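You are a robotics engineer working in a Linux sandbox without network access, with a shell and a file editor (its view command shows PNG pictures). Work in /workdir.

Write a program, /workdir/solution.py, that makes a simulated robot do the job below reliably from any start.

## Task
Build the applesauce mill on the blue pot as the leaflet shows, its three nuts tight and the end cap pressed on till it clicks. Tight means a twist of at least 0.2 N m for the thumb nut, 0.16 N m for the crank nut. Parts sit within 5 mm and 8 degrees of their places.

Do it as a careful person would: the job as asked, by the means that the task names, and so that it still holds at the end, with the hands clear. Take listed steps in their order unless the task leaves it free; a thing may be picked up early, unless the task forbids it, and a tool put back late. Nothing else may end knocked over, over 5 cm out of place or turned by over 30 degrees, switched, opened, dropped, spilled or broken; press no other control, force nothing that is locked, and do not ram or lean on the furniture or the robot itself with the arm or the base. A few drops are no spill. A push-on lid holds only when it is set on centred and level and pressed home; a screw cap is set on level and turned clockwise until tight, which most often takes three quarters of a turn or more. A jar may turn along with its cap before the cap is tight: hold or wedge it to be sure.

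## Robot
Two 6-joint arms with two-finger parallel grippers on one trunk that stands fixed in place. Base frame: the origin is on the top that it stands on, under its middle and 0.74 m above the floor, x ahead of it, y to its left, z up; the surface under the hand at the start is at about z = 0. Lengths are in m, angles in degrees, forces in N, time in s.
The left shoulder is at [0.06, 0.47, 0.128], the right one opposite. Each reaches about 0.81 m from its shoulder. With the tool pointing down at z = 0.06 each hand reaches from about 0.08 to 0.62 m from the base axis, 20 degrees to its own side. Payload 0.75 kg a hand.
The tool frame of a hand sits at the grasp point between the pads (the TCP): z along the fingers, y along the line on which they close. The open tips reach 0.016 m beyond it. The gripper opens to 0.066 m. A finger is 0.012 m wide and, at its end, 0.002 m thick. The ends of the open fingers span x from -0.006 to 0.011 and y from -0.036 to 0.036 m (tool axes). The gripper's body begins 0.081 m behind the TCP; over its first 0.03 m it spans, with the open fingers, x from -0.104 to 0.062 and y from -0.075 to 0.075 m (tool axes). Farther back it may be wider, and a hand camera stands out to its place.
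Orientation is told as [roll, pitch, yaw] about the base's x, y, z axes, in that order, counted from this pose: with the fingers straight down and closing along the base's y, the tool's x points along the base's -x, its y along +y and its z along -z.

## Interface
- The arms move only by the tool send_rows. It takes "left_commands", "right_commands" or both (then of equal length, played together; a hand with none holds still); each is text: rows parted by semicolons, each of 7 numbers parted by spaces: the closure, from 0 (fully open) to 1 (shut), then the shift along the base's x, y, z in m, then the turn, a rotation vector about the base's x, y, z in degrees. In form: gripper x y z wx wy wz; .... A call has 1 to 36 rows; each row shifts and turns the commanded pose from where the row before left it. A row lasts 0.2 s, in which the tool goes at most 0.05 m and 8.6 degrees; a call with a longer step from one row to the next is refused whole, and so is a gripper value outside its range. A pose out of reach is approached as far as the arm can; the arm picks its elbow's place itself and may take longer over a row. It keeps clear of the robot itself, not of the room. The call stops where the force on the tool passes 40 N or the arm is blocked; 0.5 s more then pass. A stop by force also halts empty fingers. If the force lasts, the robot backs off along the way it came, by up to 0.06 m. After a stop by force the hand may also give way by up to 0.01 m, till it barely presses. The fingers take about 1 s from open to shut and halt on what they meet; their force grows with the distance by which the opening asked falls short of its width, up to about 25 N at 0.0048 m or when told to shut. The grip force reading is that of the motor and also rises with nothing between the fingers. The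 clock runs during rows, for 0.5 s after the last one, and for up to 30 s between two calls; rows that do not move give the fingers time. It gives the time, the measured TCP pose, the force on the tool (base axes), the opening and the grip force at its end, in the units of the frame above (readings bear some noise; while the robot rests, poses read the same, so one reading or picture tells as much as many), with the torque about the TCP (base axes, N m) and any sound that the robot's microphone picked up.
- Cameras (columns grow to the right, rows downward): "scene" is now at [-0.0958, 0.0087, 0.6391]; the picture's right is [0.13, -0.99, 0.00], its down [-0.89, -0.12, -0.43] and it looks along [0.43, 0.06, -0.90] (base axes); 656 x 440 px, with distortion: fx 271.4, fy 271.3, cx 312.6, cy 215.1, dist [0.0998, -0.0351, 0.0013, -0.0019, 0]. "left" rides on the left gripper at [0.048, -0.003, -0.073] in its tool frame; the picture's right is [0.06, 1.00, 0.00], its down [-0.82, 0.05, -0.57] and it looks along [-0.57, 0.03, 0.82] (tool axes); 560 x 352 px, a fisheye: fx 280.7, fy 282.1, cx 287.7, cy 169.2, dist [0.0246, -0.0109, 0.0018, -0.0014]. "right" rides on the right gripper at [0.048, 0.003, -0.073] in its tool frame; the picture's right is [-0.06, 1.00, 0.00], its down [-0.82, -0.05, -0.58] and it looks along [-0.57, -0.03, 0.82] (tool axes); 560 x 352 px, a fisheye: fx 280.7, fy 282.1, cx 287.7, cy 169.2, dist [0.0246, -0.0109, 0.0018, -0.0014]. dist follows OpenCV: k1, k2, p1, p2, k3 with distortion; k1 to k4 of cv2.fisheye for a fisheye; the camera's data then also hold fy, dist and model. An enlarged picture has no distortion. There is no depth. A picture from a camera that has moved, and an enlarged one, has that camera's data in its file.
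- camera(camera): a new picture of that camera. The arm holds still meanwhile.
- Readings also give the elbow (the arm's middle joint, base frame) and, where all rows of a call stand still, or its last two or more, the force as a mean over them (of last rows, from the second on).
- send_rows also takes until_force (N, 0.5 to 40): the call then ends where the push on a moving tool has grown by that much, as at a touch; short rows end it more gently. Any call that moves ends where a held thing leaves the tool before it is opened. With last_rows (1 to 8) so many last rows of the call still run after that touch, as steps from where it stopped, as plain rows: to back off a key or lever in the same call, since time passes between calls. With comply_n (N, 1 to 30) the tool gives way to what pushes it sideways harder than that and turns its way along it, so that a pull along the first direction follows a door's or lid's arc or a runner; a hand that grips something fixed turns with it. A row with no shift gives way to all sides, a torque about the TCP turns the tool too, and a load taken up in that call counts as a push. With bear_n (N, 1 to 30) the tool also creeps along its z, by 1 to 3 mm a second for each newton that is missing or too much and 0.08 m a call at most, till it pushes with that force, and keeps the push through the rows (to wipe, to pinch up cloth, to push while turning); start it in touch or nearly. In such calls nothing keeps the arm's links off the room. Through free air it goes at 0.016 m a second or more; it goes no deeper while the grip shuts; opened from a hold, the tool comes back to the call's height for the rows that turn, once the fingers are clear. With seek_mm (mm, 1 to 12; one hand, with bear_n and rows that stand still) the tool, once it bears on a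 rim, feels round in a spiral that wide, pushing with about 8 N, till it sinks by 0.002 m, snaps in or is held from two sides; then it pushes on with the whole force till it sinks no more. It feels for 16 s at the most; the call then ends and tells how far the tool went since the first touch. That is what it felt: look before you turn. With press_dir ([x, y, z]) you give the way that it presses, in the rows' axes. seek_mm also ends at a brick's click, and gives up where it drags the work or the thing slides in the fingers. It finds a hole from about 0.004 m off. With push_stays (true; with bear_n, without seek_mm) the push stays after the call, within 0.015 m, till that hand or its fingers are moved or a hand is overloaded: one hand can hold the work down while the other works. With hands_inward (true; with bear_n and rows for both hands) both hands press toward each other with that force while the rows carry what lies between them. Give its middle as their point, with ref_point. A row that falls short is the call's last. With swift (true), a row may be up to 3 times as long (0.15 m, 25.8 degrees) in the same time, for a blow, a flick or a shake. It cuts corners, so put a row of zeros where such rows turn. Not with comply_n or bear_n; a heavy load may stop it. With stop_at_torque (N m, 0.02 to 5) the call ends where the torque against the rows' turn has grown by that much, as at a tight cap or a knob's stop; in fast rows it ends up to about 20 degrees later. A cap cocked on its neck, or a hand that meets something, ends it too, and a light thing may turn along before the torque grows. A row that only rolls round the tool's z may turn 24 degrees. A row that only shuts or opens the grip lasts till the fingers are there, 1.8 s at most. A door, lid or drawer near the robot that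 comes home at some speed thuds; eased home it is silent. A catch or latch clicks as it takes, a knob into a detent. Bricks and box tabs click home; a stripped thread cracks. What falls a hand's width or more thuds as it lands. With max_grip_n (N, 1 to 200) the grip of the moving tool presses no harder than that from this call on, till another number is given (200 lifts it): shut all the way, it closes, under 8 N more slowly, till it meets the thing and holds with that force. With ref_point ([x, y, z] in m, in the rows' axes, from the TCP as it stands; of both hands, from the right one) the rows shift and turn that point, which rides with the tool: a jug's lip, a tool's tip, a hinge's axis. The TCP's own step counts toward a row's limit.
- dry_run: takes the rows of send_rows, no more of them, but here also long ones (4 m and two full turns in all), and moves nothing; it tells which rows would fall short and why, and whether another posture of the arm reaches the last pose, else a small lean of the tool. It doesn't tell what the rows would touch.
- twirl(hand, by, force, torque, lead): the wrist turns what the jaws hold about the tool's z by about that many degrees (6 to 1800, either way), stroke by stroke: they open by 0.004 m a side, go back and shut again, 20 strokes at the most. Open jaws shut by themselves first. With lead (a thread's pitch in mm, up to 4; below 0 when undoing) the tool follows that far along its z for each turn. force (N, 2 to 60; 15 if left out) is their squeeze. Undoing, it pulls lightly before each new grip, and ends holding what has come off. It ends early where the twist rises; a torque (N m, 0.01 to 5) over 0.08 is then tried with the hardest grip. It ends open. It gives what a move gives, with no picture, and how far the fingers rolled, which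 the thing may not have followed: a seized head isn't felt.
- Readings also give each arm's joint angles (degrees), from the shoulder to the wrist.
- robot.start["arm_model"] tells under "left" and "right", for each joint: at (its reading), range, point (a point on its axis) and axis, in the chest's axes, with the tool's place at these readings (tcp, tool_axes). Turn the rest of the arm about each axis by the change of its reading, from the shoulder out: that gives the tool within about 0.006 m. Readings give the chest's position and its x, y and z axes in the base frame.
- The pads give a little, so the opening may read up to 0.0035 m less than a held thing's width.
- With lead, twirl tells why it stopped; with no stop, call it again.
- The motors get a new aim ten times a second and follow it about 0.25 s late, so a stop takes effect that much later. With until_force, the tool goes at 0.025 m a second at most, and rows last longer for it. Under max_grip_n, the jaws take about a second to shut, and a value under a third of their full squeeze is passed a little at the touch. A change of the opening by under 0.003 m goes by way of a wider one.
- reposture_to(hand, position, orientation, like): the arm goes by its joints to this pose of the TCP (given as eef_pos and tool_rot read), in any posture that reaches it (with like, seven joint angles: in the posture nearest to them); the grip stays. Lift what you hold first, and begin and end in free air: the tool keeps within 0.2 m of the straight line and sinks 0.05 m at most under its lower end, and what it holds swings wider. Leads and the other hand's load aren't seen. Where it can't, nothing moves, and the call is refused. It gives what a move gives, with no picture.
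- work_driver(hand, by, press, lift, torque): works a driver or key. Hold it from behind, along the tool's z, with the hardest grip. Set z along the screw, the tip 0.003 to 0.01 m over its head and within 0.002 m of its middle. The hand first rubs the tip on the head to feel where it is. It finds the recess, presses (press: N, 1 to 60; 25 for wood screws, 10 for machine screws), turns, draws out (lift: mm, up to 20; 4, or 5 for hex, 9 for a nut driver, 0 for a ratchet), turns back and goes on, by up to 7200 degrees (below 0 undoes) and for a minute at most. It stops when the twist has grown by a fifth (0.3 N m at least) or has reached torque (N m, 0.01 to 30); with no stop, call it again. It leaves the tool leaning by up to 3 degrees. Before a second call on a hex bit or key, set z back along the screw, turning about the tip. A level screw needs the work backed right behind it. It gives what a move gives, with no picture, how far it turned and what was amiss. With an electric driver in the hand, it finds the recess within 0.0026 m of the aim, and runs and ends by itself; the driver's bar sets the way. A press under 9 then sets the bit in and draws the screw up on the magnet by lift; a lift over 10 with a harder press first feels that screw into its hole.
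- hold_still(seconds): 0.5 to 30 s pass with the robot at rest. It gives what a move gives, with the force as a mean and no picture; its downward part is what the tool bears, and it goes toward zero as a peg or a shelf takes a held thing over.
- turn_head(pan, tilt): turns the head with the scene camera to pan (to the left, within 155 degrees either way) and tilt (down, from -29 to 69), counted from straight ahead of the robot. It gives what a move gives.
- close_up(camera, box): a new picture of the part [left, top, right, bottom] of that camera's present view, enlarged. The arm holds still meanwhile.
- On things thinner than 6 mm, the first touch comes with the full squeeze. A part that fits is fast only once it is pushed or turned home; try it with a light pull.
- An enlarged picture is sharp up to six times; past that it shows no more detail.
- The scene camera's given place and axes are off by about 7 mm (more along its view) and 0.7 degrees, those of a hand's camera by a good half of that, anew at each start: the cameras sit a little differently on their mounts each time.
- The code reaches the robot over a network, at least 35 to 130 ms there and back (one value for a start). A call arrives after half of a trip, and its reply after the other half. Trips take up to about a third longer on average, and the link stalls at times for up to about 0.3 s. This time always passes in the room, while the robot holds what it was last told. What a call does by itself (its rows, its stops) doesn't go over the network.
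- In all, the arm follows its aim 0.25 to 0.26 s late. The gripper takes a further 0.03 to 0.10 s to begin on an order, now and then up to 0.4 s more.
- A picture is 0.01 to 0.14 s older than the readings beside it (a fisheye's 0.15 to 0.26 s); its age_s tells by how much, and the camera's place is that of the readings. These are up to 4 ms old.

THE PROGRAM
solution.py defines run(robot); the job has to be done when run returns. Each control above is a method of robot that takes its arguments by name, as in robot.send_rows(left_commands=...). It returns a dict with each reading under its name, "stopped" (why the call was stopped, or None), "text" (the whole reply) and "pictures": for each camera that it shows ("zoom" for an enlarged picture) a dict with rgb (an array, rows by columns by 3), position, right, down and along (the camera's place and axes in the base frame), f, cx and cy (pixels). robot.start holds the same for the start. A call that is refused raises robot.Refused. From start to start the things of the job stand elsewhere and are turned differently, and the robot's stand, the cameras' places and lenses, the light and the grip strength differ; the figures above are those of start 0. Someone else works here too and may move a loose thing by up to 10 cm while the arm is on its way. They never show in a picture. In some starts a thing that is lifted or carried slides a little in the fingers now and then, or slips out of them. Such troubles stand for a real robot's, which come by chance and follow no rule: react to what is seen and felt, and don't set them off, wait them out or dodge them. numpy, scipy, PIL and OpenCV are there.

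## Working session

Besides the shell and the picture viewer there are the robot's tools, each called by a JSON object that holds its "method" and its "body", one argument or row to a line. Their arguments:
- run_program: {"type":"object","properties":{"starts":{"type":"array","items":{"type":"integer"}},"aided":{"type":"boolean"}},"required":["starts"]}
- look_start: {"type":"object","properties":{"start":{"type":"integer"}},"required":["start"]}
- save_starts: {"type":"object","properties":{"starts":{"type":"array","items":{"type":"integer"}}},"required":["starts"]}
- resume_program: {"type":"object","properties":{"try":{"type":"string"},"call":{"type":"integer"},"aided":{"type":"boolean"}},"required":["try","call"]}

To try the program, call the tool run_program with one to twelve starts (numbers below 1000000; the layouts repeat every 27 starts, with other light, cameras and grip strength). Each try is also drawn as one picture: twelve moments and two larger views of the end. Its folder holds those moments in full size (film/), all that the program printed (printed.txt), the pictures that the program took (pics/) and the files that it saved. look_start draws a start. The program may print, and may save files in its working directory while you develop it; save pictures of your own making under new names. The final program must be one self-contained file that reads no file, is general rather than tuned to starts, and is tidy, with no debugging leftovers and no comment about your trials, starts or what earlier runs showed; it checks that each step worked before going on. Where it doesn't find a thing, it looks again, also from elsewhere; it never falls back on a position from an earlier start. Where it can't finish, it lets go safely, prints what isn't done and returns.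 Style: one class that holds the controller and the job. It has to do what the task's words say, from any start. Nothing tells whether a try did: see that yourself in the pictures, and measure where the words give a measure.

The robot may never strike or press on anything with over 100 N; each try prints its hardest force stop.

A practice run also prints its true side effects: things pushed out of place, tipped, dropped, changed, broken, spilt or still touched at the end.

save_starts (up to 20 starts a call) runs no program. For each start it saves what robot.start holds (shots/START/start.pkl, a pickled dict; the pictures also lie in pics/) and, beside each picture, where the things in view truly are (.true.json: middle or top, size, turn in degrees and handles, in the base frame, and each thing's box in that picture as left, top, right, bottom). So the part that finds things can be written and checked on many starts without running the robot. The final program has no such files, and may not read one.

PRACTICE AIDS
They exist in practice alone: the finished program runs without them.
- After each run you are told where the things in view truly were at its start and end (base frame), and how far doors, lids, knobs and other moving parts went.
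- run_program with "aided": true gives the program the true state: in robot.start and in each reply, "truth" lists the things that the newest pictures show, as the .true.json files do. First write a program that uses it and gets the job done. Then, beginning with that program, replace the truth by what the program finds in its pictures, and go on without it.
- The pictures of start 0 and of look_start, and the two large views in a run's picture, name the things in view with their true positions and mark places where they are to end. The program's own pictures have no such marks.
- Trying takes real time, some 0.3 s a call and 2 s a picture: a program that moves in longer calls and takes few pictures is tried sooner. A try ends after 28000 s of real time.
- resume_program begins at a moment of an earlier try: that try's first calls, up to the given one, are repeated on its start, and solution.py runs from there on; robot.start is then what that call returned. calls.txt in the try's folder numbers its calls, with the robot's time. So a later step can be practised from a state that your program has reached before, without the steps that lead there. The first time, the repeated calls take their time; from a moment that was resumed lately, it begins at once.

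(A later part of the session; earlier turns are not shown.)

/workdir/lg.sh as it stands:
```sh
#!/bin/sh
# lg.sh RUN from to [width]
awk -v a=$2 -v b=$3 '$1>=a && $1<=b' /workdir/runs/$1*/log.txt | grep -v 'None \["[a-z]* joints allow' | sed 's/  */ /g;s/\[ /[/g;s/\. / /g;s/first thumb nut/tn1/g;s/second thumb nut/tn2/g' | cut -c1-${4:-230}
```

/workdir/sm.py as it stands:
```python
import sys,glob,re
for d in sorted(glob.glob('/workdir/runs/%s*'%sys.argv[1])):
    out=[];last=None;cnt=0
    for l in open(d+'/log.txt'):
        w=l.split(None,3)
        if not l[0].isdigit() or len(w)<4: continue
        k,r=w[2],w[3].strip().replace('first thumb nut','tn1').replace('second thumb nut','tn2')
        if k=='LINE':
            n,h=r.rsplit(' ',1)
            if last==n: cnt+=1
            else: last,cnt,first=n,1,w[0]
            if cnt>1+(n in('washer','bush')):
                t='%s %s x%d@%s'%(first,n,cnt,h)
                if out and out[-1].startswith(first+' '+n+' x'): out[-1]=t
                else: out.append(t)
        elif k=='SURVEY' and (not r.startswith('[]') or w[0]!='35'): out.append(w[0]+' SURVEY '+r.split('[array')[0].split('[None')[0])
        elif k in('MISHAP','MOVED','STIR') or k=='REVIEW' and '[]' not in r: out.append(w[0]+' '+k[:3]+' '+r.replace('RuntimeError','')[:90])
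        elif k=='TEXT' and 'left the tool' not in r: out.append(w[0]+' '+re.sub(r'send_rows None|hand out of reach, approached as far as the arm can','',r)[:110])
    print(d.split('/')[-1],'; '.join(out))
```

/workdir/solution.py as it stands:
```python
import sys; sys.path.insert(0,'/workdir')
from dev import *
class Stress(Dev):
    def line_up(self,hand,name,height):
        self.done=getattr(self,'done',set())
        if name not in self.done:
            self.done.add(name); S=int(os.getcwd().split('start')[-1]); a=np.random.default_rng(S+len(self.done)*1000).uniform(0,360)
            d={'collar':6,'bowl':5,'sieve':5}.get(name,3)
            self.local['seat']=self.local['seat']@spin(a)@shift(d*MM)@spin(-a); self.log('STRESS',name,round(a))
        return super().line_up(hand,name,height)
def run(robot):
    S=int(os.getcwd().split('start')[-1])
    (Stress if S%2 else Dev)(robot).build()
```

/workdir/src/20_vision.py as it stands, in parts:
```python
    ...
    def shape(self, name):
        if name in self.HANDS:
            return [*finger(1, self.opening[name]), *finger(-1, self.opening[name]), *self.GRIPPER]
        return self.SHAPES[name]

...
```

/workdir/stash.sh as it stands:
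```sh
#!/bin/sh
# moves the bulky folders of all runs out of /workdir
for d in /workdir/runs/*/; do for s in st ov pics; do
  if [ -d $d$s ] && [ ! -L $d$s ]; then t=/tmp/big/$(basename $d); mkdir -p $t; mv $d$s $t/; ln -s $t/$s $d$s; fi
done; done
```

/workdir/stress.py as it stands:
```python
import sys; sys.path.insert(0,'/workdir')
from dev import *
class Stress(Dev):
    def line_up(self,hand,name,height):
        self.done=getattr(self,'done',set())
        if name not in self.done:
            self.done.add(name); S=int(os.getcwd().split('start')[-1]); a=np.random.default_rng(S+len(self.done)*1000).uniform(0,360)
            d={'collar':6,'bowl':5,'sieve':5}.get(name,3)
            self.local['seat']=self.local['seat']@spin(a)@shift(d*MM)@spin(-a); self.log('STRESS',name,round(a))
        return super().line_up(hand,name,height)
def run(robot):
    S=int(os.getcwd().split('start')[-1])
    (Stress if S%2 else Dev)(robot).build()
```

{"method": "run_program", "body": {
  "starts": [296,301,302,303,304,305,306,307,308,309,310,311],
  "aided": true
}}

```text
start 296: the program ran to its end; ended at 1658 s after 1100 calls; force stops 0; side effects: none; picture: runs/040_start296/film.png
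truly, at the start (base frame, m): enamel pot middle [0.38, 0.069, 0.04], turned 20.0 degrees; pot collar middle [0.227, -0.148, 0.009], turned -91.0 degrees; mill bowl middle [0.434, 0.365, 0.051], turned -88.0 degrees; sieve disc middle [0.127, 0.254, 0.011], turned 82.0 degrees; spindle middle [0.391, -0.319, 0.06], turned -61.0 degrees; sweep paddle middle [0.256, -0.321, 0.02], turned -101.0 degrees; spring middle [0.495, -0.325, 0.012], turned 80.0 degrees; thrust washer middle [0.396, 0.214, 0.004], turned 138.0 degrees; bridge bar middle [0.446, -0.16, 0.005], turned -90.0 degrees; bearing bush middle [0.165, 0.111, 0.009], turned -89.0 degrees; crank middle [0.506, -0.123, 0.025], turned -88.0 degrees; wooden grip middle [0.498, -0.202, 0.016], turned 81.0 degrees; thumb nut middle [0.238, 0.38, 0.007], turned -92.0 degrees; thumb nut middle [0.289, 0.379, 0.007], turned 20.0 degrees; crank nut middle [0.511, -0.253, 0.008], turned -127.0 degrees; end cap middle [0.491, -0.43, 0.008], turned 113.0 degrees
truly, at the end (base frame, m): enamel pot middle [0.38, 0.069, 0.04], turned 20.0 degrees; pot collar middle [0.381, 0.069, 0.083], turned -30.0 degrees; mill bowl middle [0.38, 0.069, 0.125], turned -162.0 degrees; sieve disc middle [0.382, 0.07, 0.089], turned 91.0 degrees; spindle middle [0.38, 0.069, 0.139], turned 22.0 degrees; sweep paddle middle [0.381, 0.07, 0.102], turned 19.0 degrees; spring middle [0.381, 0.07, 0.134], turned -78.0 degrees; thrust washer middle [0.38, 0.07, 0.149], turned -20.0 degrees; bridge bar middle [0.38, 0.069, 0.158], turned 19.0 degrees; bearing bush middle [0.379, 0.069, 0.163], turned -105.0 degrees; crank middle [0.349, 0.058, 0.196], turned -159.0 degrees; wooden grip middle [0.321, 0.048, 0.194], turned 162.0 degrees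; thumb nut middle [0.295, 0.04, 0.17], turned -170.0 degrees; thumb nut middle [0.465, 0.097, 0.17], turned -64.0 degrees; crank nut middle [0.378, 0.069, 0.19], turned -55.0 degrees; end cap middle [0.32, 0.047, 0.218], turned -162.0 degrees
The mill is built.

start 301: the program ran to its end; ended at 1681 s after 1146 calls; force stops 0; side effects: none; picture: runs/040_start301/film.png
truly, at the start (base frame, m): enamel pot middle [0.294, 0.085, 0.04], turned -90.0 degrees; pot collar middle [0.275, -0.144, 0.009], turned -85.0 degrees; mill bowl middle [0.393, 0.345, 0.051], turned -90.0 degrees; sieve disc middle [0.229, 0.301, 0.011], turned 153.0 degrees; spindle middle [0.382, -0.337, 0.06], turned -66.0 degrees; sweep paddle middle [0.27, -0.323, 0.02], turned -8.0 degrees; spring middle [0.514, -0.321, 0.012], turned 120.0 degrees; thrust washer middle [0.25, 0.451, 0.004], turned -41.0 degrees; bridge bar middle [0.413, -0.168, 0.005], turned -90.0 degrees; bearing bush middle [0.026, 0.285, 0.009], turned 13.0 degrees; crank middle [0.421, -0.003, 0.025], turned 105.0 degrees; wooden grip middle [0.03, -0.128, 0.016], turned 145.0 degrees; thumb nut middle [0.122, 0.02, 0.007], turned 129.0 degrees; thumb nut middle [0.415, 0.198, 0.007], turned 109.0 degrees; crank nut middle [0.534, -0.196, 0.008], turned -43.0 degrees; end cap middle [0.127, -0.161, 0.008], turned -127.0 degrees
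truly, at the end (base frame, m): enamel pot middle [0.296, 0.084, 0.04], turned -90.0 degrees; pot collar middle [0.298, 0.085, 0.083], turned -58.0 degrees; mill bowl middle [0.299, 0.086, 0.125], turned -96.0 degrees; sieve disc middle [0.299, 0.084, 0.089], turned -168.0 degrees; spindle middle [0.298, 0.086, 0.139], turned 174.0 degrees; sweep paddle middle [0.298, 0.085, 0.102], turned -93.0 degrees; spring middle [0.298, 0.086, 0.134], turned 62.0 degrees; thrust washer middle [0.298, 0.085, 0.149], turned 80.0 degrees; bridge bar middle [0.299, 0.085, 0.158], turned -96.0 degrees; bearing bush middle [0.298, 0.086, 0.163], turned 26.0 degrees; crank middle [0.301, 0.118, 0.196], turned 84.0 degrees; wooden grip middle [0.304, 0.148, 0.194], turned -97.0 degrees; thumb nut middle [0.309, 0.176, 0.17], turned 154.0 degrees; thumb nut middle [0.289, -0.003, 0.17], turned 43.0 degrees; crank nut middle [0.298, 0.088, 0.19], turned -177.0 degrees; end cap middle [0.304, 0.149, 0.218], turned -71.0 degrees
The mill is built.

start 302: the program ran to its end; ended at 1587 s after 1023 calls; force stops 0; side effects: none; picture: runs/040_start302/film.png
truly, at the start (base frame, m): enamel pot middle [0.3, 0.083, 0.04], turned -81.0 degrees; pot collar middle [0.33, -0.142, 0.009], turned -88.0 degrees; mill bowl middle [0.445, 0.359, 0.051], turned -91.0 degrees; sieve disc middle [0.28, 0.481, 0.011], turned -119.0 degrees; spindle middle [0.498, -0.325, 0.06], turned -90.0 degrees; sweep paddle middle [0.089, -0.194, 0.02], turned -81.0 degrees; spring middle [0.208, -0.203, 0.012], turned 125.0 degrees; thrust washer middle [0.072, 0.261, 0.004], turned 158.0 degrees; bridge bar middle [0.478, -0.158, 0.005], turned -93.0 degrees; bearing bush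 middle [0.144, 0.161, 0.009], turned 136.0 degrees; crank middle [0.459, 0.043, 0.025], turned -175.0 degrees; wooden grip middle [0.68, -0.174, 0.016], turned -70.0 degrees; thumb nut middle [0.123, 0.293, 0.007], turned -131.0 degrees; thumb nut middle [0.258, 0.27, 0.007], turned 119.0 degrees; crank nut middle [0.621, -0.24, 0.008], turned 23.0 degrees; end cap middle [0.353, -0.281, 0.008], turned 65.0 degrees
truly, at the end (base frame, m): enamel pot middle [0.3, 0.083, 0.04], turned -81.0 degrees; pot collar middle [0.302, 0.084, 0.083], turned -24.0 degrees; mill bowl middle [0.302, 0.086, 0.125], turned -82.0 degrees; sieve disc middle [0.302, 0.084, 0.089], turned -119.0 degrees; spindle middle [0.302, 0.086, 0.139], turned -85.0 degrees; sweep paddle middle [0.302, 0.084, 0.102], turned -84.0 degrees; spring middle [0.302, 0.085, 0.134], turned 143.0 degrees; thrust washer middle [0.302, 0.086, 0.149], turned 177.0 degrees; bridge bar middle [0.302, 0.086, 0.158], turned -82.0 degrees; bearing bush middle [0.302, 0.086, 0.163], turned 131.0 degrees; crank middle [0.299, 0.119, 0.195], turned 95.0 degrees; wooden grip middle [0.296, 0.149, 0.194], turned 164.0 degrees; thumb nut middle [0.29, 0.175, 0.17], turned -51.0 degrees; thumb nut middle [0.314, -0.004, 0.17], turned 132.0 degrees; crank nut middle [0.302, 0.088, 0.19], turned 9.0 degrees; end cap middle [0.297, 0.15, 0.218], turned 145.0 degrees
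The mill is built.

start 303: the program ran to its end; ended at 1705 s after 1130 calls; force stops 0; side effects: none; picture: runs/040_start303/film.png
truly, at the start (base frame, m): enamel pot middle [0.424, 0.185, 0.04], turned 72.0 degrees; pot collar middle [0.316, -0.045, 0.009], turned -90.0 degrees; mill bowl middle [0.481, 0.536, 0.051], turned 9.0 degrees; sieve disc middle [0.201, 0.505, 0.011], turned 20.0 degrees; spindle middle [0.499, -0.228, 0.06], turned -92.0 degrees; sweep paddle middle [0.157, -0.103, 0.02], turned -30.0 degrees; spring middle [0.61, -0.249, 0.012], turned -63.0 degrees; thrust washer middle [0.281, 0.204, 0.004], turned -87.0 degrees; bridge bar middle [0.455, -0.073, 0.005], turned -89.0 degrees; bearing bush middle [0.507, 0.397, 0.009], turned 108.0 degrees; crank middle [0.547, -0.13, 0.025], turned 2.0 degrees; wooden grip middle [0.402, -0.265, 0.016], turned -150.0 degrees; thumb nut middle [0.31, 0.578, 0.007], turned -171.0 degrees; thumb nut middle [0.275, 0.373, 0.007], turned -116.0 degrees; crank nut middle [0.613, -0.193, 0.008], turned 58.0 degrees; end cap middle [0.509, -0.022, 0.008], turned -105.0 degrees
truly, at the end (base frame, m): enamel pot middle [0.424, 0.184, 0.04], turned 72.0 degrees; pot collar middle [0.425, 0.183, 0.083], turned -30.0 degrees; mill bowl middle [0.426, 0.182, 0.125], turned 72.0 degrees; sieve disc middle [0.425, 0.18, 0.089], turned -1.0 degrees; spindle middle [0.426, 0.182, 0.139], turned -111.0 degrees; sweep paddle middle [0.425, 0.181, 0.102], turned -111.0 degrees; spring middle [0.426, 0.181, 0.134], turned 153.0 degrees; thrust washer middle [0.426, 0.182, 0.149], turned -177.0 degrees; bridge bar middle [0.426, 0.182, 0.158], turned -108.0 degrees; bearing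 bush middle [0.427, 0.183, 0.163], turned -75.0 degrees; crank middle [0.439, 0.214, 0.195], turned 70.0 degrees; wooden grip middle [0.449, 0.242, 0.193], turned -102.0 degrees; thumb nut middle [0.397, 0.096, 0.17], turned 67.0 degrees; thumb nut middle [0.454, 0.267, 0.17], turned -105.0 degrees; crank nut middle [0.428, 0.184, 0.19], turned 130.0 degrees; end cap middle [0.45, 0.243, 0.217], turned -39.0 degrees
The mill is built.

start 304: the program ran to its end; ended at 1598 s after 1037 calls; force stops 0; side effects: none; picture: runs/040_start304/film.png
truly, at the start (base frame, m): enamel pot middle [0.305, 0.091, 0.04], turned -86.0 degrees; pot collar middle [0.235, -0.164, 0.009], turned -106.0 degrees; mill bowl middle [0.394, 0.354, 0.051], turned -89.0 degrees; sieve disc middle [0.06, 0.208, 0.011], turned -23.0 degrees; spindle middle [0.456, -0.316, 0.06], turned -85.0 degrees; sweep paddle middle [0.16, -0.341, 0.02], turned -8.0 degrees; spring middle [0.577, -0.264, 0.012], turned -167.0 degrees; thrust washer middle [0.183, 0.175, 0.004], turned 44.0 degrees; bridge bar middle [0.43, -0.145, 0.005], turned -86.0 degrees; bearing bush middle [0.23, 0.489, 0.009], turned -155.0 degrees; crank middle [0.352, -0.345, 0.025], turned -113.0 degrees; wooden grip middle [0.412, -0.403, 0.016], turned 173.0 degrees; thumb nut middle [0.186, 0.35, 0.007], turned 5.0 degrees; thumb nut middle [0.238, 0.364, 0.007], turned -100.0 degrees; crank nut middle [0.437, 0.041, 0.008], turned 51.0 degrees; end cap middle [0.606, -0.321, 0.008], turned -173.0 degrees
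truly, at the end (base frame, m): enamel pot middle [0.306, 0.091, 0.04], turned -86.0 degrees; pot collar middle [0.307, 0.091, 0.083], turned -45.0 degrees; mill bowl middle [0.308, 0.092, 0.125], turned -91.0 degrees; sieve disc middle [0.308, 0.09, 0.089], turned 65.0 degrees; sweep paddle middle [0.308, 0.091, 0.102], turned -96.0 degrees; spring middle [0.308, 0.092, 0.134], turned 178.0 degrees; thrust washer middle [0.309, 0.092, 0.149], turned -2.0 degrees; bridge bar middle [0.307, 0.092, 0.158], turned 89.0 degrees; bearing bush middle [0.308, 0.093, 0.163], turned 101.0 degrees; crank middle [0.311, 0.125, 0.196], turned 86.0 degrees; wooden grip middle [0.313, 0.156, 0.194], turned -156.0 degrees; thumb nut middle [0.307, 0.002, 0.17], turned -97.0 degrees; thumb nut middle [0.309, 0.182, 0.17], turned -157.0 degrees; crank nut middle [0.308, 0.094, 0.19], turned -101.0 degrees; end cap middle [0.313, 0.157, 0.218], turned 154.0 degrees; shipping label middle [0.283, 0.635, 0.075], turned -90.0 degrees
The mill is built.

start 305: the program ran to its end; ended at 1692 s after 1163 calls; force stops 7, the hardest at 60 N; side effects: none; picture: runs/040_start305/film.png
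truly, at the start (base frame, m): enamel pot middle [0.269, 0.067, 0.04], turned -96.0 degrees; pot collar middle [0.261, -0.166, 0.009], turned -90.0 degrees; mill bowl middle [0.389, 0.366, 0.051], turned -93.0 degrees; sieve disc middle [0.232, 0.269, 0.011], turned -89.0 degrees; spindle middle [0.435, -0.313, 0.06], turned -78.0 degrees; sweep paddle middle [0.223, -0.35, 0.02], turned 1.0 degrees; spring middle [0.36, -0.286, 0.012], turned -104.0 degrees; thrust washer middle [0.186, 0.402, 0.004], turned -138.0 degrees; bridge bar middle [0.446, -0.158, 0.005], turned -87.0 degrees; bearing bush middle [0.139, 0.325, 0.009], turned -178.0 degrees; crank middle [0.435, 0.029, 0.025], turned 77.0 degrees; wooden grip middle [0.639, -0.285, 0.016], turned -24.0 degrees; thumb nut middle [0.265, 0.449, 0.007], turned -100.0 degrees; thumb nut middle [0.271, 0.352, 0.007], turned -71.0 degrees; crank nut middle [0.516, -0.196, 0.008], turned -97.0 degrees; end cap middle [0.379, -0.21, 0.008], turned -15.0 degrees
truly, at the end (base frame, m): enamel pot middle [0.27, 0.064, 0.04], turned -98.0 degrees; pot collar middle [0.271, 0.063, 0.083], turned -98.0 degrees; mill bowl middle [0.272, 0.062, 0.125], turned -98.0 degrees; sieve disc middle [0.272, 0.06, 0.089], turned -59.0 degrees; spindle middle [0.273, 0.062, 0.139], turned 75.0 degrees; sweep paddle middle [0.273, 0.061, 0.102], turned -108.0 degrees; spring middle [0.273, 0.062, 0.134], turned 156.0 degrees; thrust washer middle [0.272, 0.061, 0.149], turned -89.0 degrees; bridge bar middle [0.272, 0.061, 0.158], turned 82.0 degrees; bearing bush middle [0.272, 0.062, 0.163], turned 160.0 degrees; crank middle [0.279, 0.093, 0.196], turned 80.0 degrees; wooden grip middle [0.639, -0.285, 0.016], turned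 -24.0 degrees; thumb nut middle [0.259, -0.027, 0.17], turned -139.0 degrees; thumb nut middle [0.285, 0.151, 0.17], turned -48.0 degrees; crank nut middle [0.273, 0.063, 0.19], turned 33.0 degrees; end cap middle [0.379, -0.21, 0.008], turned -15.0 degrees
Not done: fit the grip; fit the cap; press the cap on; leave the crank in line with the bar.

start 306: the program ran to its end; ended at 1523 s after 1021 calls; force stops 0; side effects: none; picture: runs/040_start306/film.png
truly, at the start (base frame, m): enamel pot middle [0.283, 0.05, 0.04], turned 178.0 degrees; pot collar middle [0.247, -0.144, 0.009], turned 3.0 degrees; mill bowl middle [0.488, 0.428, 0.051], turned 100.0 degrees; sieve disc middle [0.397, 0.207, 0.011], turned 11.0 degrees; spindle middle [0.407, -0.309, 0.06], turned -90.0 degrees; sweep paddle middle [0.251, -0.314, 0.02], turned 14.0 degrees; spring middle [0.444, -0.016, 0.012], turned -40.0 degrees; thrust washer middle [0.304, 0.207, 0.004], turned -99.0 degrees; bridge bar middle [0.432, -0.149, 0.005], turned -91.0 degrees; bearing bush middle [0.19, 0.234, 0.009], turned 158.0 degrees; crank middle [0.537, -0.311, 0.025], turned -152.0 degrees; wooden grip middle [0.381, -0.133, 0.016], turned 167.0 degrees; thumb nut middle [0.333, 0.459, 0.007], turned 37.0 degrees; thumb nut middle [0.335, 0.394, 0.007], turned -101.0 degrees; crank nut middle [0.446, 0.034, 0.008], turned -7.0 degrees; end cap middle [0.494, 0.038, 0.008], turned 161.0 degrees
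truly, at the end (base frame, m): enamel pot middle [0.283, 0.05, 0.04], turned 178.0 degrees; pot collar middle [0.285, 0.052, 0.083], turned 26.0 degrees; mill bowl middle [0.285, 0.053, 0.125], turned -3.0 degrees; sieve disc middle [0.287, 0.053, 0.089], turned -18.0 degrees; spindle middle [0.286, 0.053, 0.139], turned 82.0 degrees; sweep paddle middle [0.287, 0.053, 0.102], turned 172.0 degrees; spring middle [0.286, 0.052, 0.134], turned 95.0 degrees; thrust washer middle [0.285, 0.052, 0.149], turned -68.0 degrees; bridge bar middle [0.286, 0.053, 0.158], turned -2.0 degrees; bearing bush middle [0.285, 0.052, 0.163], turned -170.0 degrees; crank middle [0.253, 0.054, 0.196], turned 177.0 degrees; wooden grip middle [0.223, 0.056, 0.195], turned -131.0 degrees; thumb nut middle [0.375, 0.049, 0.17], turned -86.0 degrees; thumb nut middle [0.195, 0.057, 0.17], turned 92.0 degrees; crank nut middle [0.284, 0.052, 0.19], turned 156.0 degrees; end cap middle [0.222, 0.056, 0.219], turned 144.0 degrees
The mill is built.

start 307: the program ran to its end; ended at 1655 s after 1136 calls; force stops 0; side effects: none; picture: runs/040_start307/film.png
truly, at the start (base frame, m): enamel pot middle [0.344, 0.093, 0.04], turned 2.0 degrees; pot collar middle [0.151, -0.105, 0.009], turned -88.0 degrees; mill bowl middle [0.387, 0.317, 0.051], turned 96.0 degrees; sieve disc middle [0.122, 0.092, 0.011], turned -71.0 degrees; spindle middle [0.552, -0.27, 0.06], turned -117.0 degrees; sweep paddle middle [0.24, -0.329, 0.02], turned 18.0 degrees; spring middle [0.286, -0.188, 0.012], turned 54.0 degrees; thrust washer middle [0.237, 0.328, 0.004], turned -10.0 degrees; bridge bar middle [0.428, -0.194, 0.005], turned 176.0 degrees; bearing bush middle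 [0.132, 0.365, 0.009], turned -179.0 degrees; crank middle [0.315, -0.068, 0.025], turned 126.0 degrees; wooden grip middle [0.443, -0.392, 0.016], turned -86.0 degrees; thumb nut middle [0.033, 0.25, 0.007], turned 111.0 degrees; thumb nut middle [0.265, 0.231, 0.007], turned 119.0 degrees; crank nut middle [0.417, -0.31, 0.008], turned -1.0 degrees; end cap middle [0.024, -0.242, 0.008], turned 7.0 degrees
truly, at the end (base frame, m): enamel pot middle [0.345, 0.093, 0.04], turned 2.0 degrees; pot collar middle [0.346, 0.093, 0.083], turned -89.0 degrees; mill bowl middle [0.348, 0.093, 0.125], turned 2.0 degrees; sieve disc middle [0.349, 0.092, 0.089], turned -72.0 degrees; sweep paddle middle [0.349, 0.092, 0.102], turned 178.0 degrees; spring middle [0.348, 0.093, 0.134], turned 177.0 degrees; thrust washer middle [0.347, 0.092, 0.149], turned 48.0 degrees; bridge bar middle [0.347, 0.092, 0.158], turned -178.0 degrees; bearing bush middle [0.346, 0.092, 0.163], turned -167.0 degrees; crank middle [0.313, 0.092, 0.195], turned -180.0 degrees; wooden grip middle [0.284, 0.092, 0.194], turned -35.0 degrees; thumb nut middle [0.258, 0.089, 0.17], turned 90.0 degrees; thumb nut middle [0.438, 0.096, 0.17], turned 40.0 degrees; crank nut middle [0.344, 0.092, 0.19], turned 163.0 degrees; end cap middle [0.282, 0.092, 0.218], turned -5.0 degrees; shipping label middle [0.283, 0.635, 0.075], turned -90.0 degrees
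The mill is built.

start 308: the program ran to its end; ended at 1608 s after 1081 calls; force stops 0; side effects: none; picture: runs/040_start308/film.png
truly, at the start (base frame, m): enamel pot middle [0.364, 0.126, 0.04], turned -89.0 degrees; pot collar middle [0.27, -0.112, 0.009], turned -91.0 degrees; mill bowl middle [0.428, 0.424, 0.051], turned -82.0 degrees; sieve disc middle [0.2, 0.371, 0.011], turned -161.0 degrees; spindle middle [0.538, -0.277, 0.06], turned -95.0 degrees; sweep paddle middle [0.159, -0.267, 0.02], turned -1.0 degrees; spring middle [0.2, -0.341, 0.012], turned 49.0 degrees; thrust washer middle [0.206, 0.126, 0.004], turned -3.0 degrees; bridge bar middle [0.443, -0.12, 0.005], turned -89.0 degrees; bearing bush middle [0.218, 0.532, 0.009], turned 138.0 degrees; crank middle [0.504, -0.015, 0.025], turned 67.0 degrees; wooden grip middle [0.563, -0.117, 0.016], turned 100.0 degrees; thumb nut middle [0.233, 0.196, 0.007], turned -116.0 degrees; thumb nut middle [0.428, 0.265, 0.007], turned 1.0 degrees; crank nut middle [0.508, 0.118, 0.008], turned -147.0 degrees; end cap middle [0.397, -0.256, 0.008], turned -53.0 degrees
truly, at the end (base frame, m): enamel pot middle [0.364, 0.125, 0.04], turned -89.0 degrees; pot collar middle [0.366, 0.125, 0.083], turned -16.0 degrees; mill bowl middle [0.367, 0.125, 0.125], turned -90.0 degrees; sieve disc middle [0.367, 0.123, 0.089], turned -127.0 degrees; spindle middle [0.367, 0.125, 0.139], turned 86.0 degrees; sweep paddle middle [0.367, 0.123, 0.102], turned 88.0 degrees; spring middle [0.367, 0.125, 0.134], turned -173.0 degrees; thrust washer middle [0.367, 0.125, 0.149], turned 138.0 degrees; bridge bar middle [0.368, 0.124, 0.158], turned 90.0 degrees; bearing bush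 middle [0.368, 0.125, 0.163], turned 114.0 degrees; crank middle [0.369, 0.158, 0.196], turned 86.0 degrees; wooden grip middle [0.371, 0.187, 0.194], turned 138.0 degrees; thumb nut middle [0.367, 0.035, 0.17], turned 34.0 degrees; thumb nut middle [0.368, 0.215, 0.17], turned -41.0 degrees; crank nut middle [0.368, 0.127, 0.19], turned -18.0 degrees; end cap middle [0.372, 0.189, 0.218], turned 19.0 degrees
The mill is built.

start 309: the program ran to its end; ended at 115 s after 166 calls; force stops 0; side effects: none; picture: runs/040_start309/film.png
truly, at the start (base frame, m): enamel pot middle [0.274, 0.068, 0.04], turned -87.0 degrees; pot collar middle [0.267, -0.151, 0.009], turned -93.0 degrees; mill bowl middle [0.385, 0.31, 0.051], turned -90.0 degrees; sieve disc middle [0.051, 0.179, 0.011], turned 171.0 degrees; sweep paddle middle [0.259, -0.333, 0.02], turned -81.0 degrees; spring middle [0.352, -0.299, 0.012], turned 101.0 degrees; thrust washer middle [0.385, 0.456, 0.004], turned -117.0 degrees; bridge bar middle [0.442, -0.191, 0.005], turned -101.0 degrees; bearing bush middle [0.151, 0.088, 0.009], turned 7.0 degrees; wooden grip middle [0.173, -0.293, 0.016], turned 63.0 degrees; thumb nut middle [0.094, 0.339, 0.007], turned 141.0 degrees; thumb nut middle [0.153, 0.325, 0.007], turned -150.0 degrees; crank nut middle [0.408, 0.109, 0.008], turned 74.0 degrees; end cap middle [0.119, 0.007, 0.008], turned 143.0 degrees; leaflet middle [0.599, 0.096, 0.133], turned -90.0 degrees; spindle holder middle [0.413, -0.354, 0.01], turned -88.0 degrees
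truly, at the end (base frame, m): enamel pot middle [0.274, 0.068, 0.04], turned -87.0 degrees; pot collar middle [0.267, -0.151, 0.009], turned -93.0 degrees; mill bowl middle [0.385, 0.31, 0.051], turned -90.0 degrees; sieve disc middle [0.051, 0.179, 0.011], turned 171.0 degrees; spindle middle [0.413, -0.354, 0.06], turned -88.0 degrees; sweep paddle middle [0.259, -0.333, 0.02], turned -81.0 degrees; spring middle [0.352, -0.299, 0.012], turned 101.0 degrees; thrust washer middle [0.385, 0.456, 0.004], turned -117.0 degrees; bridge bar middle [0.442, -0.191, 0.005], turned -101.0 degrees; bearing bush middle [0.151, 0.088, 0.009], turned 7.0 degrees; crank middle [0.553, -0.354, 0.025], turned 156.0 degrees; wooden grip middle [0.173, -0.293, 0.016], turned 63.0 degrees; thumb nut middle [0.094, 0.339, 0.007], turned 141.0 degrees; thumb nut middle [0.153, 0.325, 0.007], turned -150.0 degrees; crank nut middle [0.408, 0.109, 0.008], turned 74.0 degrees; end cap middle [0.119, 0.007, 0.008], turned 143.0 degrees
Not done: find the parts; fit the collar; make room round the pot; fit the bowl; fit the sieve; fit the spindle; fit the paddle; fit the spring; fit the washer; fit the bar; fit the first thumb nut; tighten the first thumb nut; fit the second thumb nut; tighten the second thumb nut; line the bar up with the pot's handles; fit the bush; fit the crank; fit the crank nut; tighten the crank nut; line the crank up with the bar; fit the grip; fit the cap; press the cap on; leave the crank in line with the bar.

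start 310: the program ran to its end; ended at 1643 s after 1106 calls; force stops 0; side effects: none; picture: runs/040_start310/film.png
truly, at the start (base frame, m): enamel pot middle [0.257, 0.079, 0.04], turned -90.0 degrees; pot collar middle [0.266, -0.145, 0.009], turned -90.0 degrees; mill bowl middle [0.377, 0.357, 0.051], turned -89.0 degrees; sieve disc middle [0.13, 0.311, 0.011], turned -54.0 degrees; spindle middle [0.393, -0.315, 0.06], turned -82.0 degrees; sweep paddle middle [0.258, -0.33, 0.02], turned -66.0 degrees; spring middle [0.439, -0.417, 0.012], turned -63.0 degrees; thrust washer middle [0.263, 0.244, 0.004], turned -171.0 degrees; bridge bar middle [0.39, -0.162, 0.005], turned -93.0 degrees; bearing bush middle [0.099, 0.019, 0.009], turned 93.0 degrees; crank middle [0.418, 0.039, 0.025], turned 78.0 degrees; wooden grip middle [0.447, -0.184, 0.016], turned 34.0 degrees; thumb nut middle [0.237, 0.472, 0.007], turned -77.0 degrees; thumb nut middle [0.239, 0.364, 0.007], turned 134.0 degrees; crank nut middle [0.538, -0.217, 0.008], turned 96.0 degrees; end cap middle [0.467, -0.329, 0.008], turned -108.0 degrees
truly, at the end (base frame, m): enamel pot middle [0.257, 0.079, 0.04], turned -90.0 degrees; pot collar middle [0.258, 0.079, 0.083], turned -50.0 degrees; mill bowl middle [0.259, 0.079, 0.125], turned -92.0 degrees; sieve disc middle [0.259, 0.077, 0.089], turned -1.0 degrees; spindle middle [0.259, 0.079, 0.139], turned 85.0 degrees; sweep paddle middle [0.259, 0.078, 0.102], turned -92.0 degrees; spring middle [0.26, 0.079, 0.134], turned 81.0 degrees; thrust washer middle [0.26, 0.079, 0.149], turned 162.0 degrees; bridge bar middle [0.258, 0.079, 0.158], turned -92.0 degrees; bearing bush middle [0.259, 0.08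, 0.163], turned 55.0 degrees; crank middle [0.261, 0.112, 0.196], turned 86.0 degrees; wooden grip middle [0.263, 0.142, 0.194], turned 118.0 degrees; thumb nut middle [0.262, 0.169, 0.17], turned -138.0 degrees; thumb nut middle [0.256, -0.01, 0.17], turned 125.0 degrees; crank nut middle [0.259, 0.081, 0.19], turned 141.0 degrees; end cap middle [0.263, 0.143, 0.218], turned 4.0 degrees
The mill is built.

start 311: the program ran to its end; ended at 1269 s after 869 calls; force stops 0; side effects: none; picture: runs/040_start311/film.png
truly, at the start (base frame, m): enamel pot middle [0.348, 0.075, 0.04], turned -90.0 degrees; pot collar middle [0.324, -0.134, 0.009], turned -88.0 degrees; mill bowl middle [0.401, 0.381, 0.051], turned -86.0 degrees; sieve disc middle [0.197, 0.19, 0.011], turned -76.0 degrees; spindle middle [0.374, -0.288, 0.06], turned -90.0 degrees; sweep paddle middle [0.145, -0.287, 0.02], turned -176.0 degrees; spring middle [0.476, -0.35, 0.012], turned 16.0 degrees; thrust washer middle [0.097, 0.366, 0.004], turned 161.0 degrees; bridge bar middle [0.452, -0.166, 0.005], turned -94.0 degrees; bearing bush middle [0.261, 0.37, 0.009], turned -97.0 degrees; crank middle [0.511, -0.094, 0.025], turned -95.0 degrees; wooden grip middle [0.541, -0.323, 0.016], turned 140.0 degrees; thumb nut middle [0.252, 0.309, 0.007], turned -20.0 degrees; thumb nut middle [0.368, 0.241, 0.007], turned 163.0 degrees; crank nut middle [0.577, -0.192, 0.008], turned 62.0 degrees; end cap middle [0.43, -0.33, 0.008], turned -66.0 degrees
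truly, at the end (base frame, m): enamel pot middle [0.347, 0.075, 0.04], turned -90.0 degrees; pot collar middle [0.346, 0.076, 0.083], turned -137.0 degrees; mill bowl middle [0.344, 0.076, 0.125], turned -143.0 degrees; sieve disc middle [0.343, 0.078, 0.089], turned -36.0 degrees; spindle middle [0.34, 0.08, 0.139], turned -70.0 degrees; sweep paddle middle [0.342, 0.079, 0.102], turned -160.0 degrees; spring middle [0.341, 0.08, 0.134], turned 29.0 degrees; thrust washer middle [0.097, 0.366, 0.004], turned 161.0 degrees; bridge bar middle [0.452, -0.166, 0.005], turned -94.0 degrees; bearing bush middle [0.261, 0.37, 0.009], turned -97.0 degrees; crank middle [0.511, -0.094, 0.025], turned -95.0 degrees; wooden grip middle [0.541, -0.323, 0.016], turned 140.0 degrees; thumb nut middle [0.252, 0.309, 0.007], turned -20.0 degrees; thumb nut middle [0.368, 0.241, 0.007], turned 163.0 degrees; crank nut middle [0.577, -0.192, 0.008], turned 62.0 degrees; end cap middle [0.43, -0.33, 0.008], turned -66.0 degrees
Not done: fit the washer; fit the bar; fit the first thumb nut; tighten the first thumb nut; fit the second thumb nut; tighten the second thumb nut; line the bar up with the pot's handles; fit the bush; fit the crank; fit the crank nut; tighten the crank nut; line the crank up with the bar; fit the grip; fit the cap; press the cap on; leave the crank in line with the bar.
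```

```bash
cd /workdir; ./stash.sh; cp mill_037.py solution.py; python3 sm.py 040 | cut -c1-600; grep -h MISHAP runs/040_start3{05,09,11}/log.txt 2>/dev/null | cut -c1-200; for s in 305 309 311; do grep MISHAP runs/040_start$s/log.txt | cut -c1-220; done
```

```text
040_start296 50 collar x5@7.4; 1081  ['heard: snap']
040_start301 36 SURVEY [] ; 39 MOV collar [0.275, -0.144, 0.009] [0.254, -0.091, 0.009] 0; 41 MIS ('the collar is not where it was'); 74 collar x2@5.5; 231 paddle x2@74.9; 395 bar x2@21.5; 436 tn1 x2@11.2; 567 tn2 x2@11.0; 771 crank x2@20.8; 1075 cap x2@9; 1102  ['heard: snap']
040_start302 51 collar x2@2.4; 649 STI False; 629 bush x3@10.5; 659 STI True; 1017  ['heard: snap']
040_start303 51 collar x2@5.6; 89 bowl x2@17.6; 202 paddle x3@73.1; 273 MOV spring [0.227, -0.054, 0.012] [0.228, -0.145, 0.012] 0; 275 MIS ('the spring is not where it was'); 408 bar x2@22.0; 450 tn1 x2@11.3; 582 tn2 x2@11.3; 752 STI True; 852 crank nut x2@11.3; 1124  ['heard: snap']
040_start304 642  ["left : row 4 (row 4: the arm would meet the robot's body; short by 0.009 m and 0.0 degrees)"]; 673 STI False; 654 bush x3@9.5; 683 STI True; 1031  ['heard: snap']
040_start305 51 collar x2@5.9; 111 bowl x2@8.1; 151 sieve x2@10.6; 190 spindle x2@16.3; 251 paddle x2@73.4; 307 MOV spring [0.085, 0.129, 0.012] [0.057, 0.198, 0.012] 0; 309 MIS ('the spring is not where it was'); 376 send_rows stopped in row 1 (left hand): the force on the tool passed its limit at 40 N (the readings are from ; 376 MIS ('the left arm was stopped: stopped in row 1 (left hand): the force on the tool passed its; 409 washer x3@10; 480 bar x2@21.6; 638 tn2 x2@11; 831 crank x2@16.4; 899 crank nut x2@11.2; 1070 send_rows stopped in row 5 (right hand): the force on the tool passed its
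040_start306 36 SURVEY [] ; 39 MOV collar [0.247, -0.144, 0.009] [0.29, -0.184, 0.009] 0; 41 MIS ('the collar is not where it was'); 73 collar x3@4.3; 744 MIS ('the left hand finds no free way'); 1015  ['heard: snap']
040_start307 51 collar x2@4.2; 156 spindle x2@17.1; 222 paddle x3@72.7; 438 tn1 x2@11; 565 tn2 x2@11.8; 764 STI True; 806 crank x2@19.7; 871 crank nut x2@10.4; 1130  ['heard: snap']
040_start308 215 paddle x2@73.0; 395 bar x2@21.8; 691  ["left : row 3 (row 3: the arm would meet the robot's body; short by 0.004 m and 0.0 degrees)"]; 724 STI True; 1075  ['heard: snap']
040_start309 35 MIS KeyError('holder'); 59 MIS KeyError('holder'); 83 MIS KeyError('holder'); 107 MIS KeyError('holder'); 131 MIS KeyError('holder'); 155 MIS KeyError('holder')
040_start310 45 MIS ('the collar is not in the fingers'); 47 MIS ('the left arm was stopped: stopped in row 1 (right hand): the held thing left the tool; t; 65 MOV collar [0.262, -0.15, 0.009] [0.279, -0.211, 0.009] 0; 67 MIS ('the collar is not where it was'); 96 collar x2@5.3; 754 STI True; 1100  ['heard: snap']
040_start311 72 SURVEY ['washer MISSING'] ; 90 collar x4@4.3; 224 spindle x2@16.9; 285 paddle x2@74.5; 447 MIS ('the washer is nowhere to be seen'); 528 MIS ('the washer is nowhere to be seen'); 607 MIS ('the washer is nowhere to be seen'); 692 MIS ('the washer is nowhere to be seen'); 779 MIS ('the washer is nowhere to be seen'); 854 MIS ('the washer is nowhere to be seen')
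309 462 MISHAP RuntimeError('the spring is not where it was')
376 548 MISHAP RuntimeError('the left arm was stopped: stopped in row 1 (left hand): the force on the tool passed its limit at 40 N (the readings are from after the stop); the commanded pose is now th
1070 1574 MISHAP RuntimeError('the right arm was stopped: stopped in row 5 (right hand): the force on the tool passed its limit at 40 N (the readings are from after the stop); the commanded pose is no
1088 1599 MISHAP RuntimeError('the right arm was stopped: stopped in row 5 (right hand): the force on the tool passed its limit at 45 N (the readings are from after the stop); the commanded pose is no
1094 1606 MISHAP RuntimeError('the right arm was stopped: stopped in row 5 (right hand): the force on the tool passed its limit at 40 N (the readings are from after the stop); the commanded pose is no
1112 1630 MISHAP RuntimeError('the right arm was stopped: stopped in row 5 (right hand): the force on the tool passed its limit at 60 N (the readings are from after the stop); the commanded pose is no
1130 1655 MISHAP RuntimeError('the right arm was stopped: stopped in row 5 (right hand): the force on the tool passed its limit at 50 N (the readings are from after the stop); the commanded pose is no
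1148 1679 MISHAP RuntimeError('the right arm was stopped: stopped in row 6 (right hand): the force on the tool passed its limit at 58 N (the readings are from after the stop); the commanded pose is no
35 18 MISHAP KeyError('holder')
59 50 MISHAP KeyError('holder')
83 64 MISHAP KeyError('holder')
107 79 MISHAP KeyError('holder')
131 93 MISHAP KeyError('holder')
155 107 MISHAP KeyError('holder')
447 647 MISHAP RuntimeError('the washer is nowhere to be seen')
528 760 MISHAP RuntimeError('the washer is nowhere to be seen')
607 878 MISHAP RuntimeError('the washer is nowhere to be seen')
692 1014 MISHAP RuntimeError('the washer is nowhere to be seen')
779 1147 MISHAP RuntimeError('the washer is nowhere to be seen')
854 1255 MISHAP RuntimeError('the washer is nowhere to be seen')
309 462 MISHAP RuntimeError('the spring is not where it was')
376 548 MISHAP RuntimeError('the left arm was stopped: stopped in row 1 (left hand): the force on the tool passed its limit at 40 N (the readings are from after the stop); the commanded pose is now the measured one')
1070 1574 MISHAP RuntimeError('the right arm was stopped: stopped in row 5 (right hand): the force on the tool passed its limit at 40 N (the readings are from after the stop); the commanded pose is now the measured one')
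1088 1599 MISHAP RuntimeError('the right arm was stopped: stopped in row 5 (right hand): the force on the tool passed its limit at 45 N (the readings are from after the stop); the commanded pose is now the measured one')
1094 1606 MISHAP RuntimeError('the right arm was stopped: stopped in row 5 (right hand): the force on the tool passed its limit at 40 N (the readings are from after the stop); the commanded pose is now the measured one')
1112 1630 MISHAP RuntimeError('the right arm was stopped: stopped in row 5 (right hand): the force on the tool passed its limit at 60 N (the readings are from after the stop); the commanded pose is now the measured one')
1130 1655 MISHAP RuntimeError('the right arm was stopped: stopped in row 5 (right hand): the force on the tool passed its limit at 50 N (the readings are from after the stop); the commanded pose is now the measured one')
1148 1679 MISHAP RuntimeError('the right arm was stopped: stopped in row 6 (right hand): the force on the tool passed its limit at 58 N (the readings are from after the stop); the commanded pose is now the measured one')
35 18 MISHAP KeyError('holder')
59 50 MISHAP KeyError('holder')
83 64 MISHAP KeyError('holder')
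107 79 MISHAP KeyError('holder')
131 93 MISHAP KeyError('holder')
155 107 MISHAP KeyError('holder')
447 647 MISHAP RuntimeError('the washer is nowhere to be seen')
528 760 MISHAP RuntimeError('the washer is nowhere to be seen')
607 878 MISHAP RuntimeError('the washer is nowhere to be seen')
692 1014 MISHAP RuntimeError('the washer is nowhere to be seen')
779 1147 MISHAP RuntimeError('the washer is nowhere to be seen')
854 1255 MISHAP RuntimeError('the washer is nowhere to be seen')
```

```bash
cd /workdir; grep -m1 -B8 -A32 MISHAP runs/040_start309/log.txt | cut -c1-170; echo ======; grep -E "CLAIM washer" runs/040_start311/log.txt | cut -c1-100 | head -30
```

```text
32 18 CLAIM grip [ 0.18 -0.29] True q0.82 c0.00
32 18  PIC 32 scene grip q0.82 s0.4 n182
33 18 CLAIM cap [0.13 0.01] True q0.89 c0.00
33 18  PIC 33 scene cap q0.89 s0.4 n75
34 18 CLAIM crank [ 0.59 -0.36] True q0.74 c0.00
34 18  PIC 34 scene crank q0.74 s1.4 n226
35 18 CLAIM spring [ 0.37 -0.29] True q0.74 c0.00
35 18  PIC 35 scene spring q0.74 s0.4 n89
35 18 MISHAP KeyError('holder')
35 18 SAVE mishap 35 wall 101
Traceback (most recent call last):
  File "/workdir/mill.py", line 1878, in persist
    step(*arguments)
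    ~~~~^^^^^^^^^^^^
  File "/workdir/dev.py", line 121, in survey
    super().survey(); self.check_survey()
                      ~~~~~~~~~~~~~~~~~^^
  File "/workdir/dev.py", line 139, in check_survey
    e=min(norm((self.where(n)-X)[:2,3]) for k,X in TP.items() if k[-9:]==n[-9:]); p=self.PARTS[n].period if n!='pot' else 180
                                                                                    ~~~~~~~~~~^^^
KeyError: 'holder'
41 42  PIC 41 scene 
42 42  PIC 42 scene 
43 42  PIC 43 scene 
44 42  PIC 44 scene 
45 42  PIC 45 scene 
46 42  PIC 46 scene 
46 42 REVIEW 8s []
49 48  PIC 48 left  
51 50  PIC 50 right 
52 50  PIC 52 scene 
53 50  PIC 53 scene 
54 50  PIC 54 scene 
55 50  PIC 55 scene 
56 50  PIC 56 scene 
57 50  PIC 57 scene 
58 50  PIC 58 scene 
59 50  PIC 59 scene 
59 50 MISHAP KeyError('holder')
59 50 SAVE mishap 59 wall 137
Traceback (most recent call last):
======
823 1197 CLAIM washer [ 0.26 -0.38] False q0.25 c0.12
```

```bash
cd /workdir && ./lg.sh 040_start305 1060 1090 250 | grep -v -E "TRUE|^ *File|^ *\^" | head -40; echo; ./lg.sh 040_start305 364 380 200 | grep -v TRUE
```

```text
1061 1552 roll -6 to 36 T 0.00 lead [0 -0.1 0 0 -0.1 -0.1] 0.0269 rel 0 base 75 play 5 tilt 2
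1064 1556 mv l 4 err [-0.4 0.7 -1.1] lead [-0 1 -0.4 0.1 0.2 -0.1] F [-6.8, 14.9, -8.6] op 0.0418
1065 1556 PIC 1065 left bar q0.84 s0.7 n251; bowl q0.93 s1.1 n370; paddle q0.86 s2.2 n69; bush q0.53 s1.8 n48; crank nut q0.59 s1.3 n156; tn1 q0.81 s0.7 n77; crank q0.80 s2.2 n184
1065 1556 SAVE before grip wall 2657
1065 1556 PICK grip right tilt 15
1066 1566 mv l 23 err [1.2 1.3 1.1] lead [0.2 -0.6 0.4 -0 -0.2 -0.1] F [6.9, 3.8, 6.4] op 0.0418
1068 1572 mv r 18 err [-1.3 -0.6 1.1] lead [0.2 1.2 -0 0.1 -0.1 -0.1] F [-5.5, -2.0, 1.4] op 0.066
1069 1572 PIC 1069 right grip q0.68 s2.0 n335
1070 1574 TEXT send_rows stopped in row 5 (right hand): the force on the tool passed its limit at 40 N (the readings are from after the stop); the commanded pose is now the measured one ['stopped in row 5 (right hand): the force on the tool passed it
1070 1574 MISHAP RuntimeError('the right arm was stopped: stopped in row 5 (right hand): the force on the tool passed its limit at 40 N (the readings are from after the stop); the commanded pose is now the measured one')
1070 1574 SAVE mishap 1070 wall 2673
1076 1585 mv r 18 err [1.3 -2 0.7] lead [0.1 -0.6 0.4 -0 0.2 0.1] F [7.9, -2.7, 4.2] op 0.053
1078 1586 PIC 1078 scene 
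1079 1586 PIC 1079 scene 
1080 1586 PIC 1080 scene 
1081 1586 PIC 1081 scene 
1082 1586 PIC 1082 scene 
1083 1586 PIC 1083 scene 
1083 1586 REVIEW 5s []
1084 1586 PIC 1084 scene 
1085 1586 PIC 1085 scene bar q0.93 s1.1 n304; paddle q0.84 s0.7 n170; crank q0.81 s3.1 n194; bush q0.96 s0.7 n76; crank nut q0.73 s1.8 n100; tn2 q0.75 s1.9 n88; tn1 q0.82 s0.4 n92; pot q0.84 s3.7 n151; bowl q0.84 s2.2 n743
1085 1586 SAVE before grip wall 2689
1085 1586 PICK grip right tilt 20
1086 1597 mv r 15 err [-2.7 -0.7 2.7] lead [0.1 1.1 -0.3 -0.1 -0.2 -0 ] F [3.4, 0.7, 3.8] op 0.066
1087 1597 PIC 1087 right grip q0.74 s1.9 n298
1088 1599 TEXT send_rows stopped in row 5 (right hand): the force on the tool passed its limit at 45 N (the readings are from after the stop); the commanded pose is now the measured one ['stopped in row 5 (right hand): the force on the tool passed it
1088 1599 MISHAP RuntimeError('the right arm was stopped: stopped in row 5 (right hand): the force on the tool passed its limit at 45 N (the readings are from after the stop); the commanded pose is now the measured one')
1088 1599 SAVE mishap 1088 wall 2700

367 534 PICK washer left tilt 15
368 540 mv l 17 err [1.3 0.2 1.4] lead [-0.2 0.6 0.4 0 -0.1 -0.1] F [0.2, -1.2, 5.8] op 0.066
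369 540 PIC 369 left washer q0.72 s1.2 n323
370 543 mv l 4 err [0.3 -1.8 0.1] lead [0.2 0.1 0.4 -0.1 -0.1 0.1] F [1.8, 0.9, 5.4] op 0.0398
371 543 PIC 371 left washer q0.87 s0.4 n806
372 544 mv l 1 err [-1.3 0.3 -1.6] lead [0.2 0.2 0.2 0.1 0.1 0.1] F [0.8, -1.9, 6.3] op 0.0398
373 545 mv l 1 err [-1.6 0.8 -1.5] lead [0.2 0.3 0.1 0.1 0.1 0.1] F [0.3, -2.1, 4.9] op 0.0398
374 546 mv l 1 err [-1.5 1.2 0.1] lead [-0 0.6 -0.4 0.1 -0.5 0.1] F [-9.2, 5.4, 15.1] op 0.0398
375 547 mv l 1 err [-1.5 1 -0 ] lead [-0.2 0.5 -0.5 0.1 -0.5 0 ] F [-8.9, 6.3, 17.5] op 0.0398
376 548 TEXT send_rows stopped in row 1 (left hand): the force on the tool passed its limit at 40 N (the readings are from after the stop); the commanded pose is now the measured one ['stopped in row 
376 548 MISHAP RuntimeError('the left arm was stopped: stopped in row 1 (left hand): the force on the tool passed its limit at 40 N (the readings are from after the stop); the commanded pose is now th
376 548 SAVE mishap 376 wall 952
380 554 mv l 4 err [0.2 0.9 -0.9] lead [0.2 -0.5 -0.4 -0.1 0.1 0.1] F [0.2, 0.5, -8.4] op 0.0445
```

```bash
cd /workdir && sed -i "s/p=self.PARTS\[n\].period if n!='pot' else 180/p=self.PARTS[n].period if n in self.PARTS else 180*(n=='pot')/" dev.py; ls runs/040_start305/film | head -20; python3 - <<'E'
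import cv2,numpy as np,glob
a=[cv2.imread(f) for f in ['runs/040_start305/ov/1069.jpg','runs/040_start305/ov/1087.jpg','runs/040_start305/ov/1083.jpg']]
m=cv2.imread('runs/040_start305/map.png')
r=lambda x:cv2.resize(x,(int(x.shape[1]*480/x.shape[0]),480))
top=np.hstack([r(a[0]),r(a[1])]); bot=np.hstack([r(a[2]),r(m)])
W=max(top.shape[1],bot.shape[1]); p=lambda x:np.pad(x,((0,0),(0,W-x.shape[1]),(0,0)))
cv2.imwrite('v/a.jpg',np.vstack([p(top),p(bot)]))
E
```

```text
00_0s.png
01_48s.png
02_90s.png
03_162s.png
04_265s.png
05_419s.png
06_574s.png
07_792s.png
08_973s.png
09_1199s.png
10_1400s.png
11_1692s.png
```

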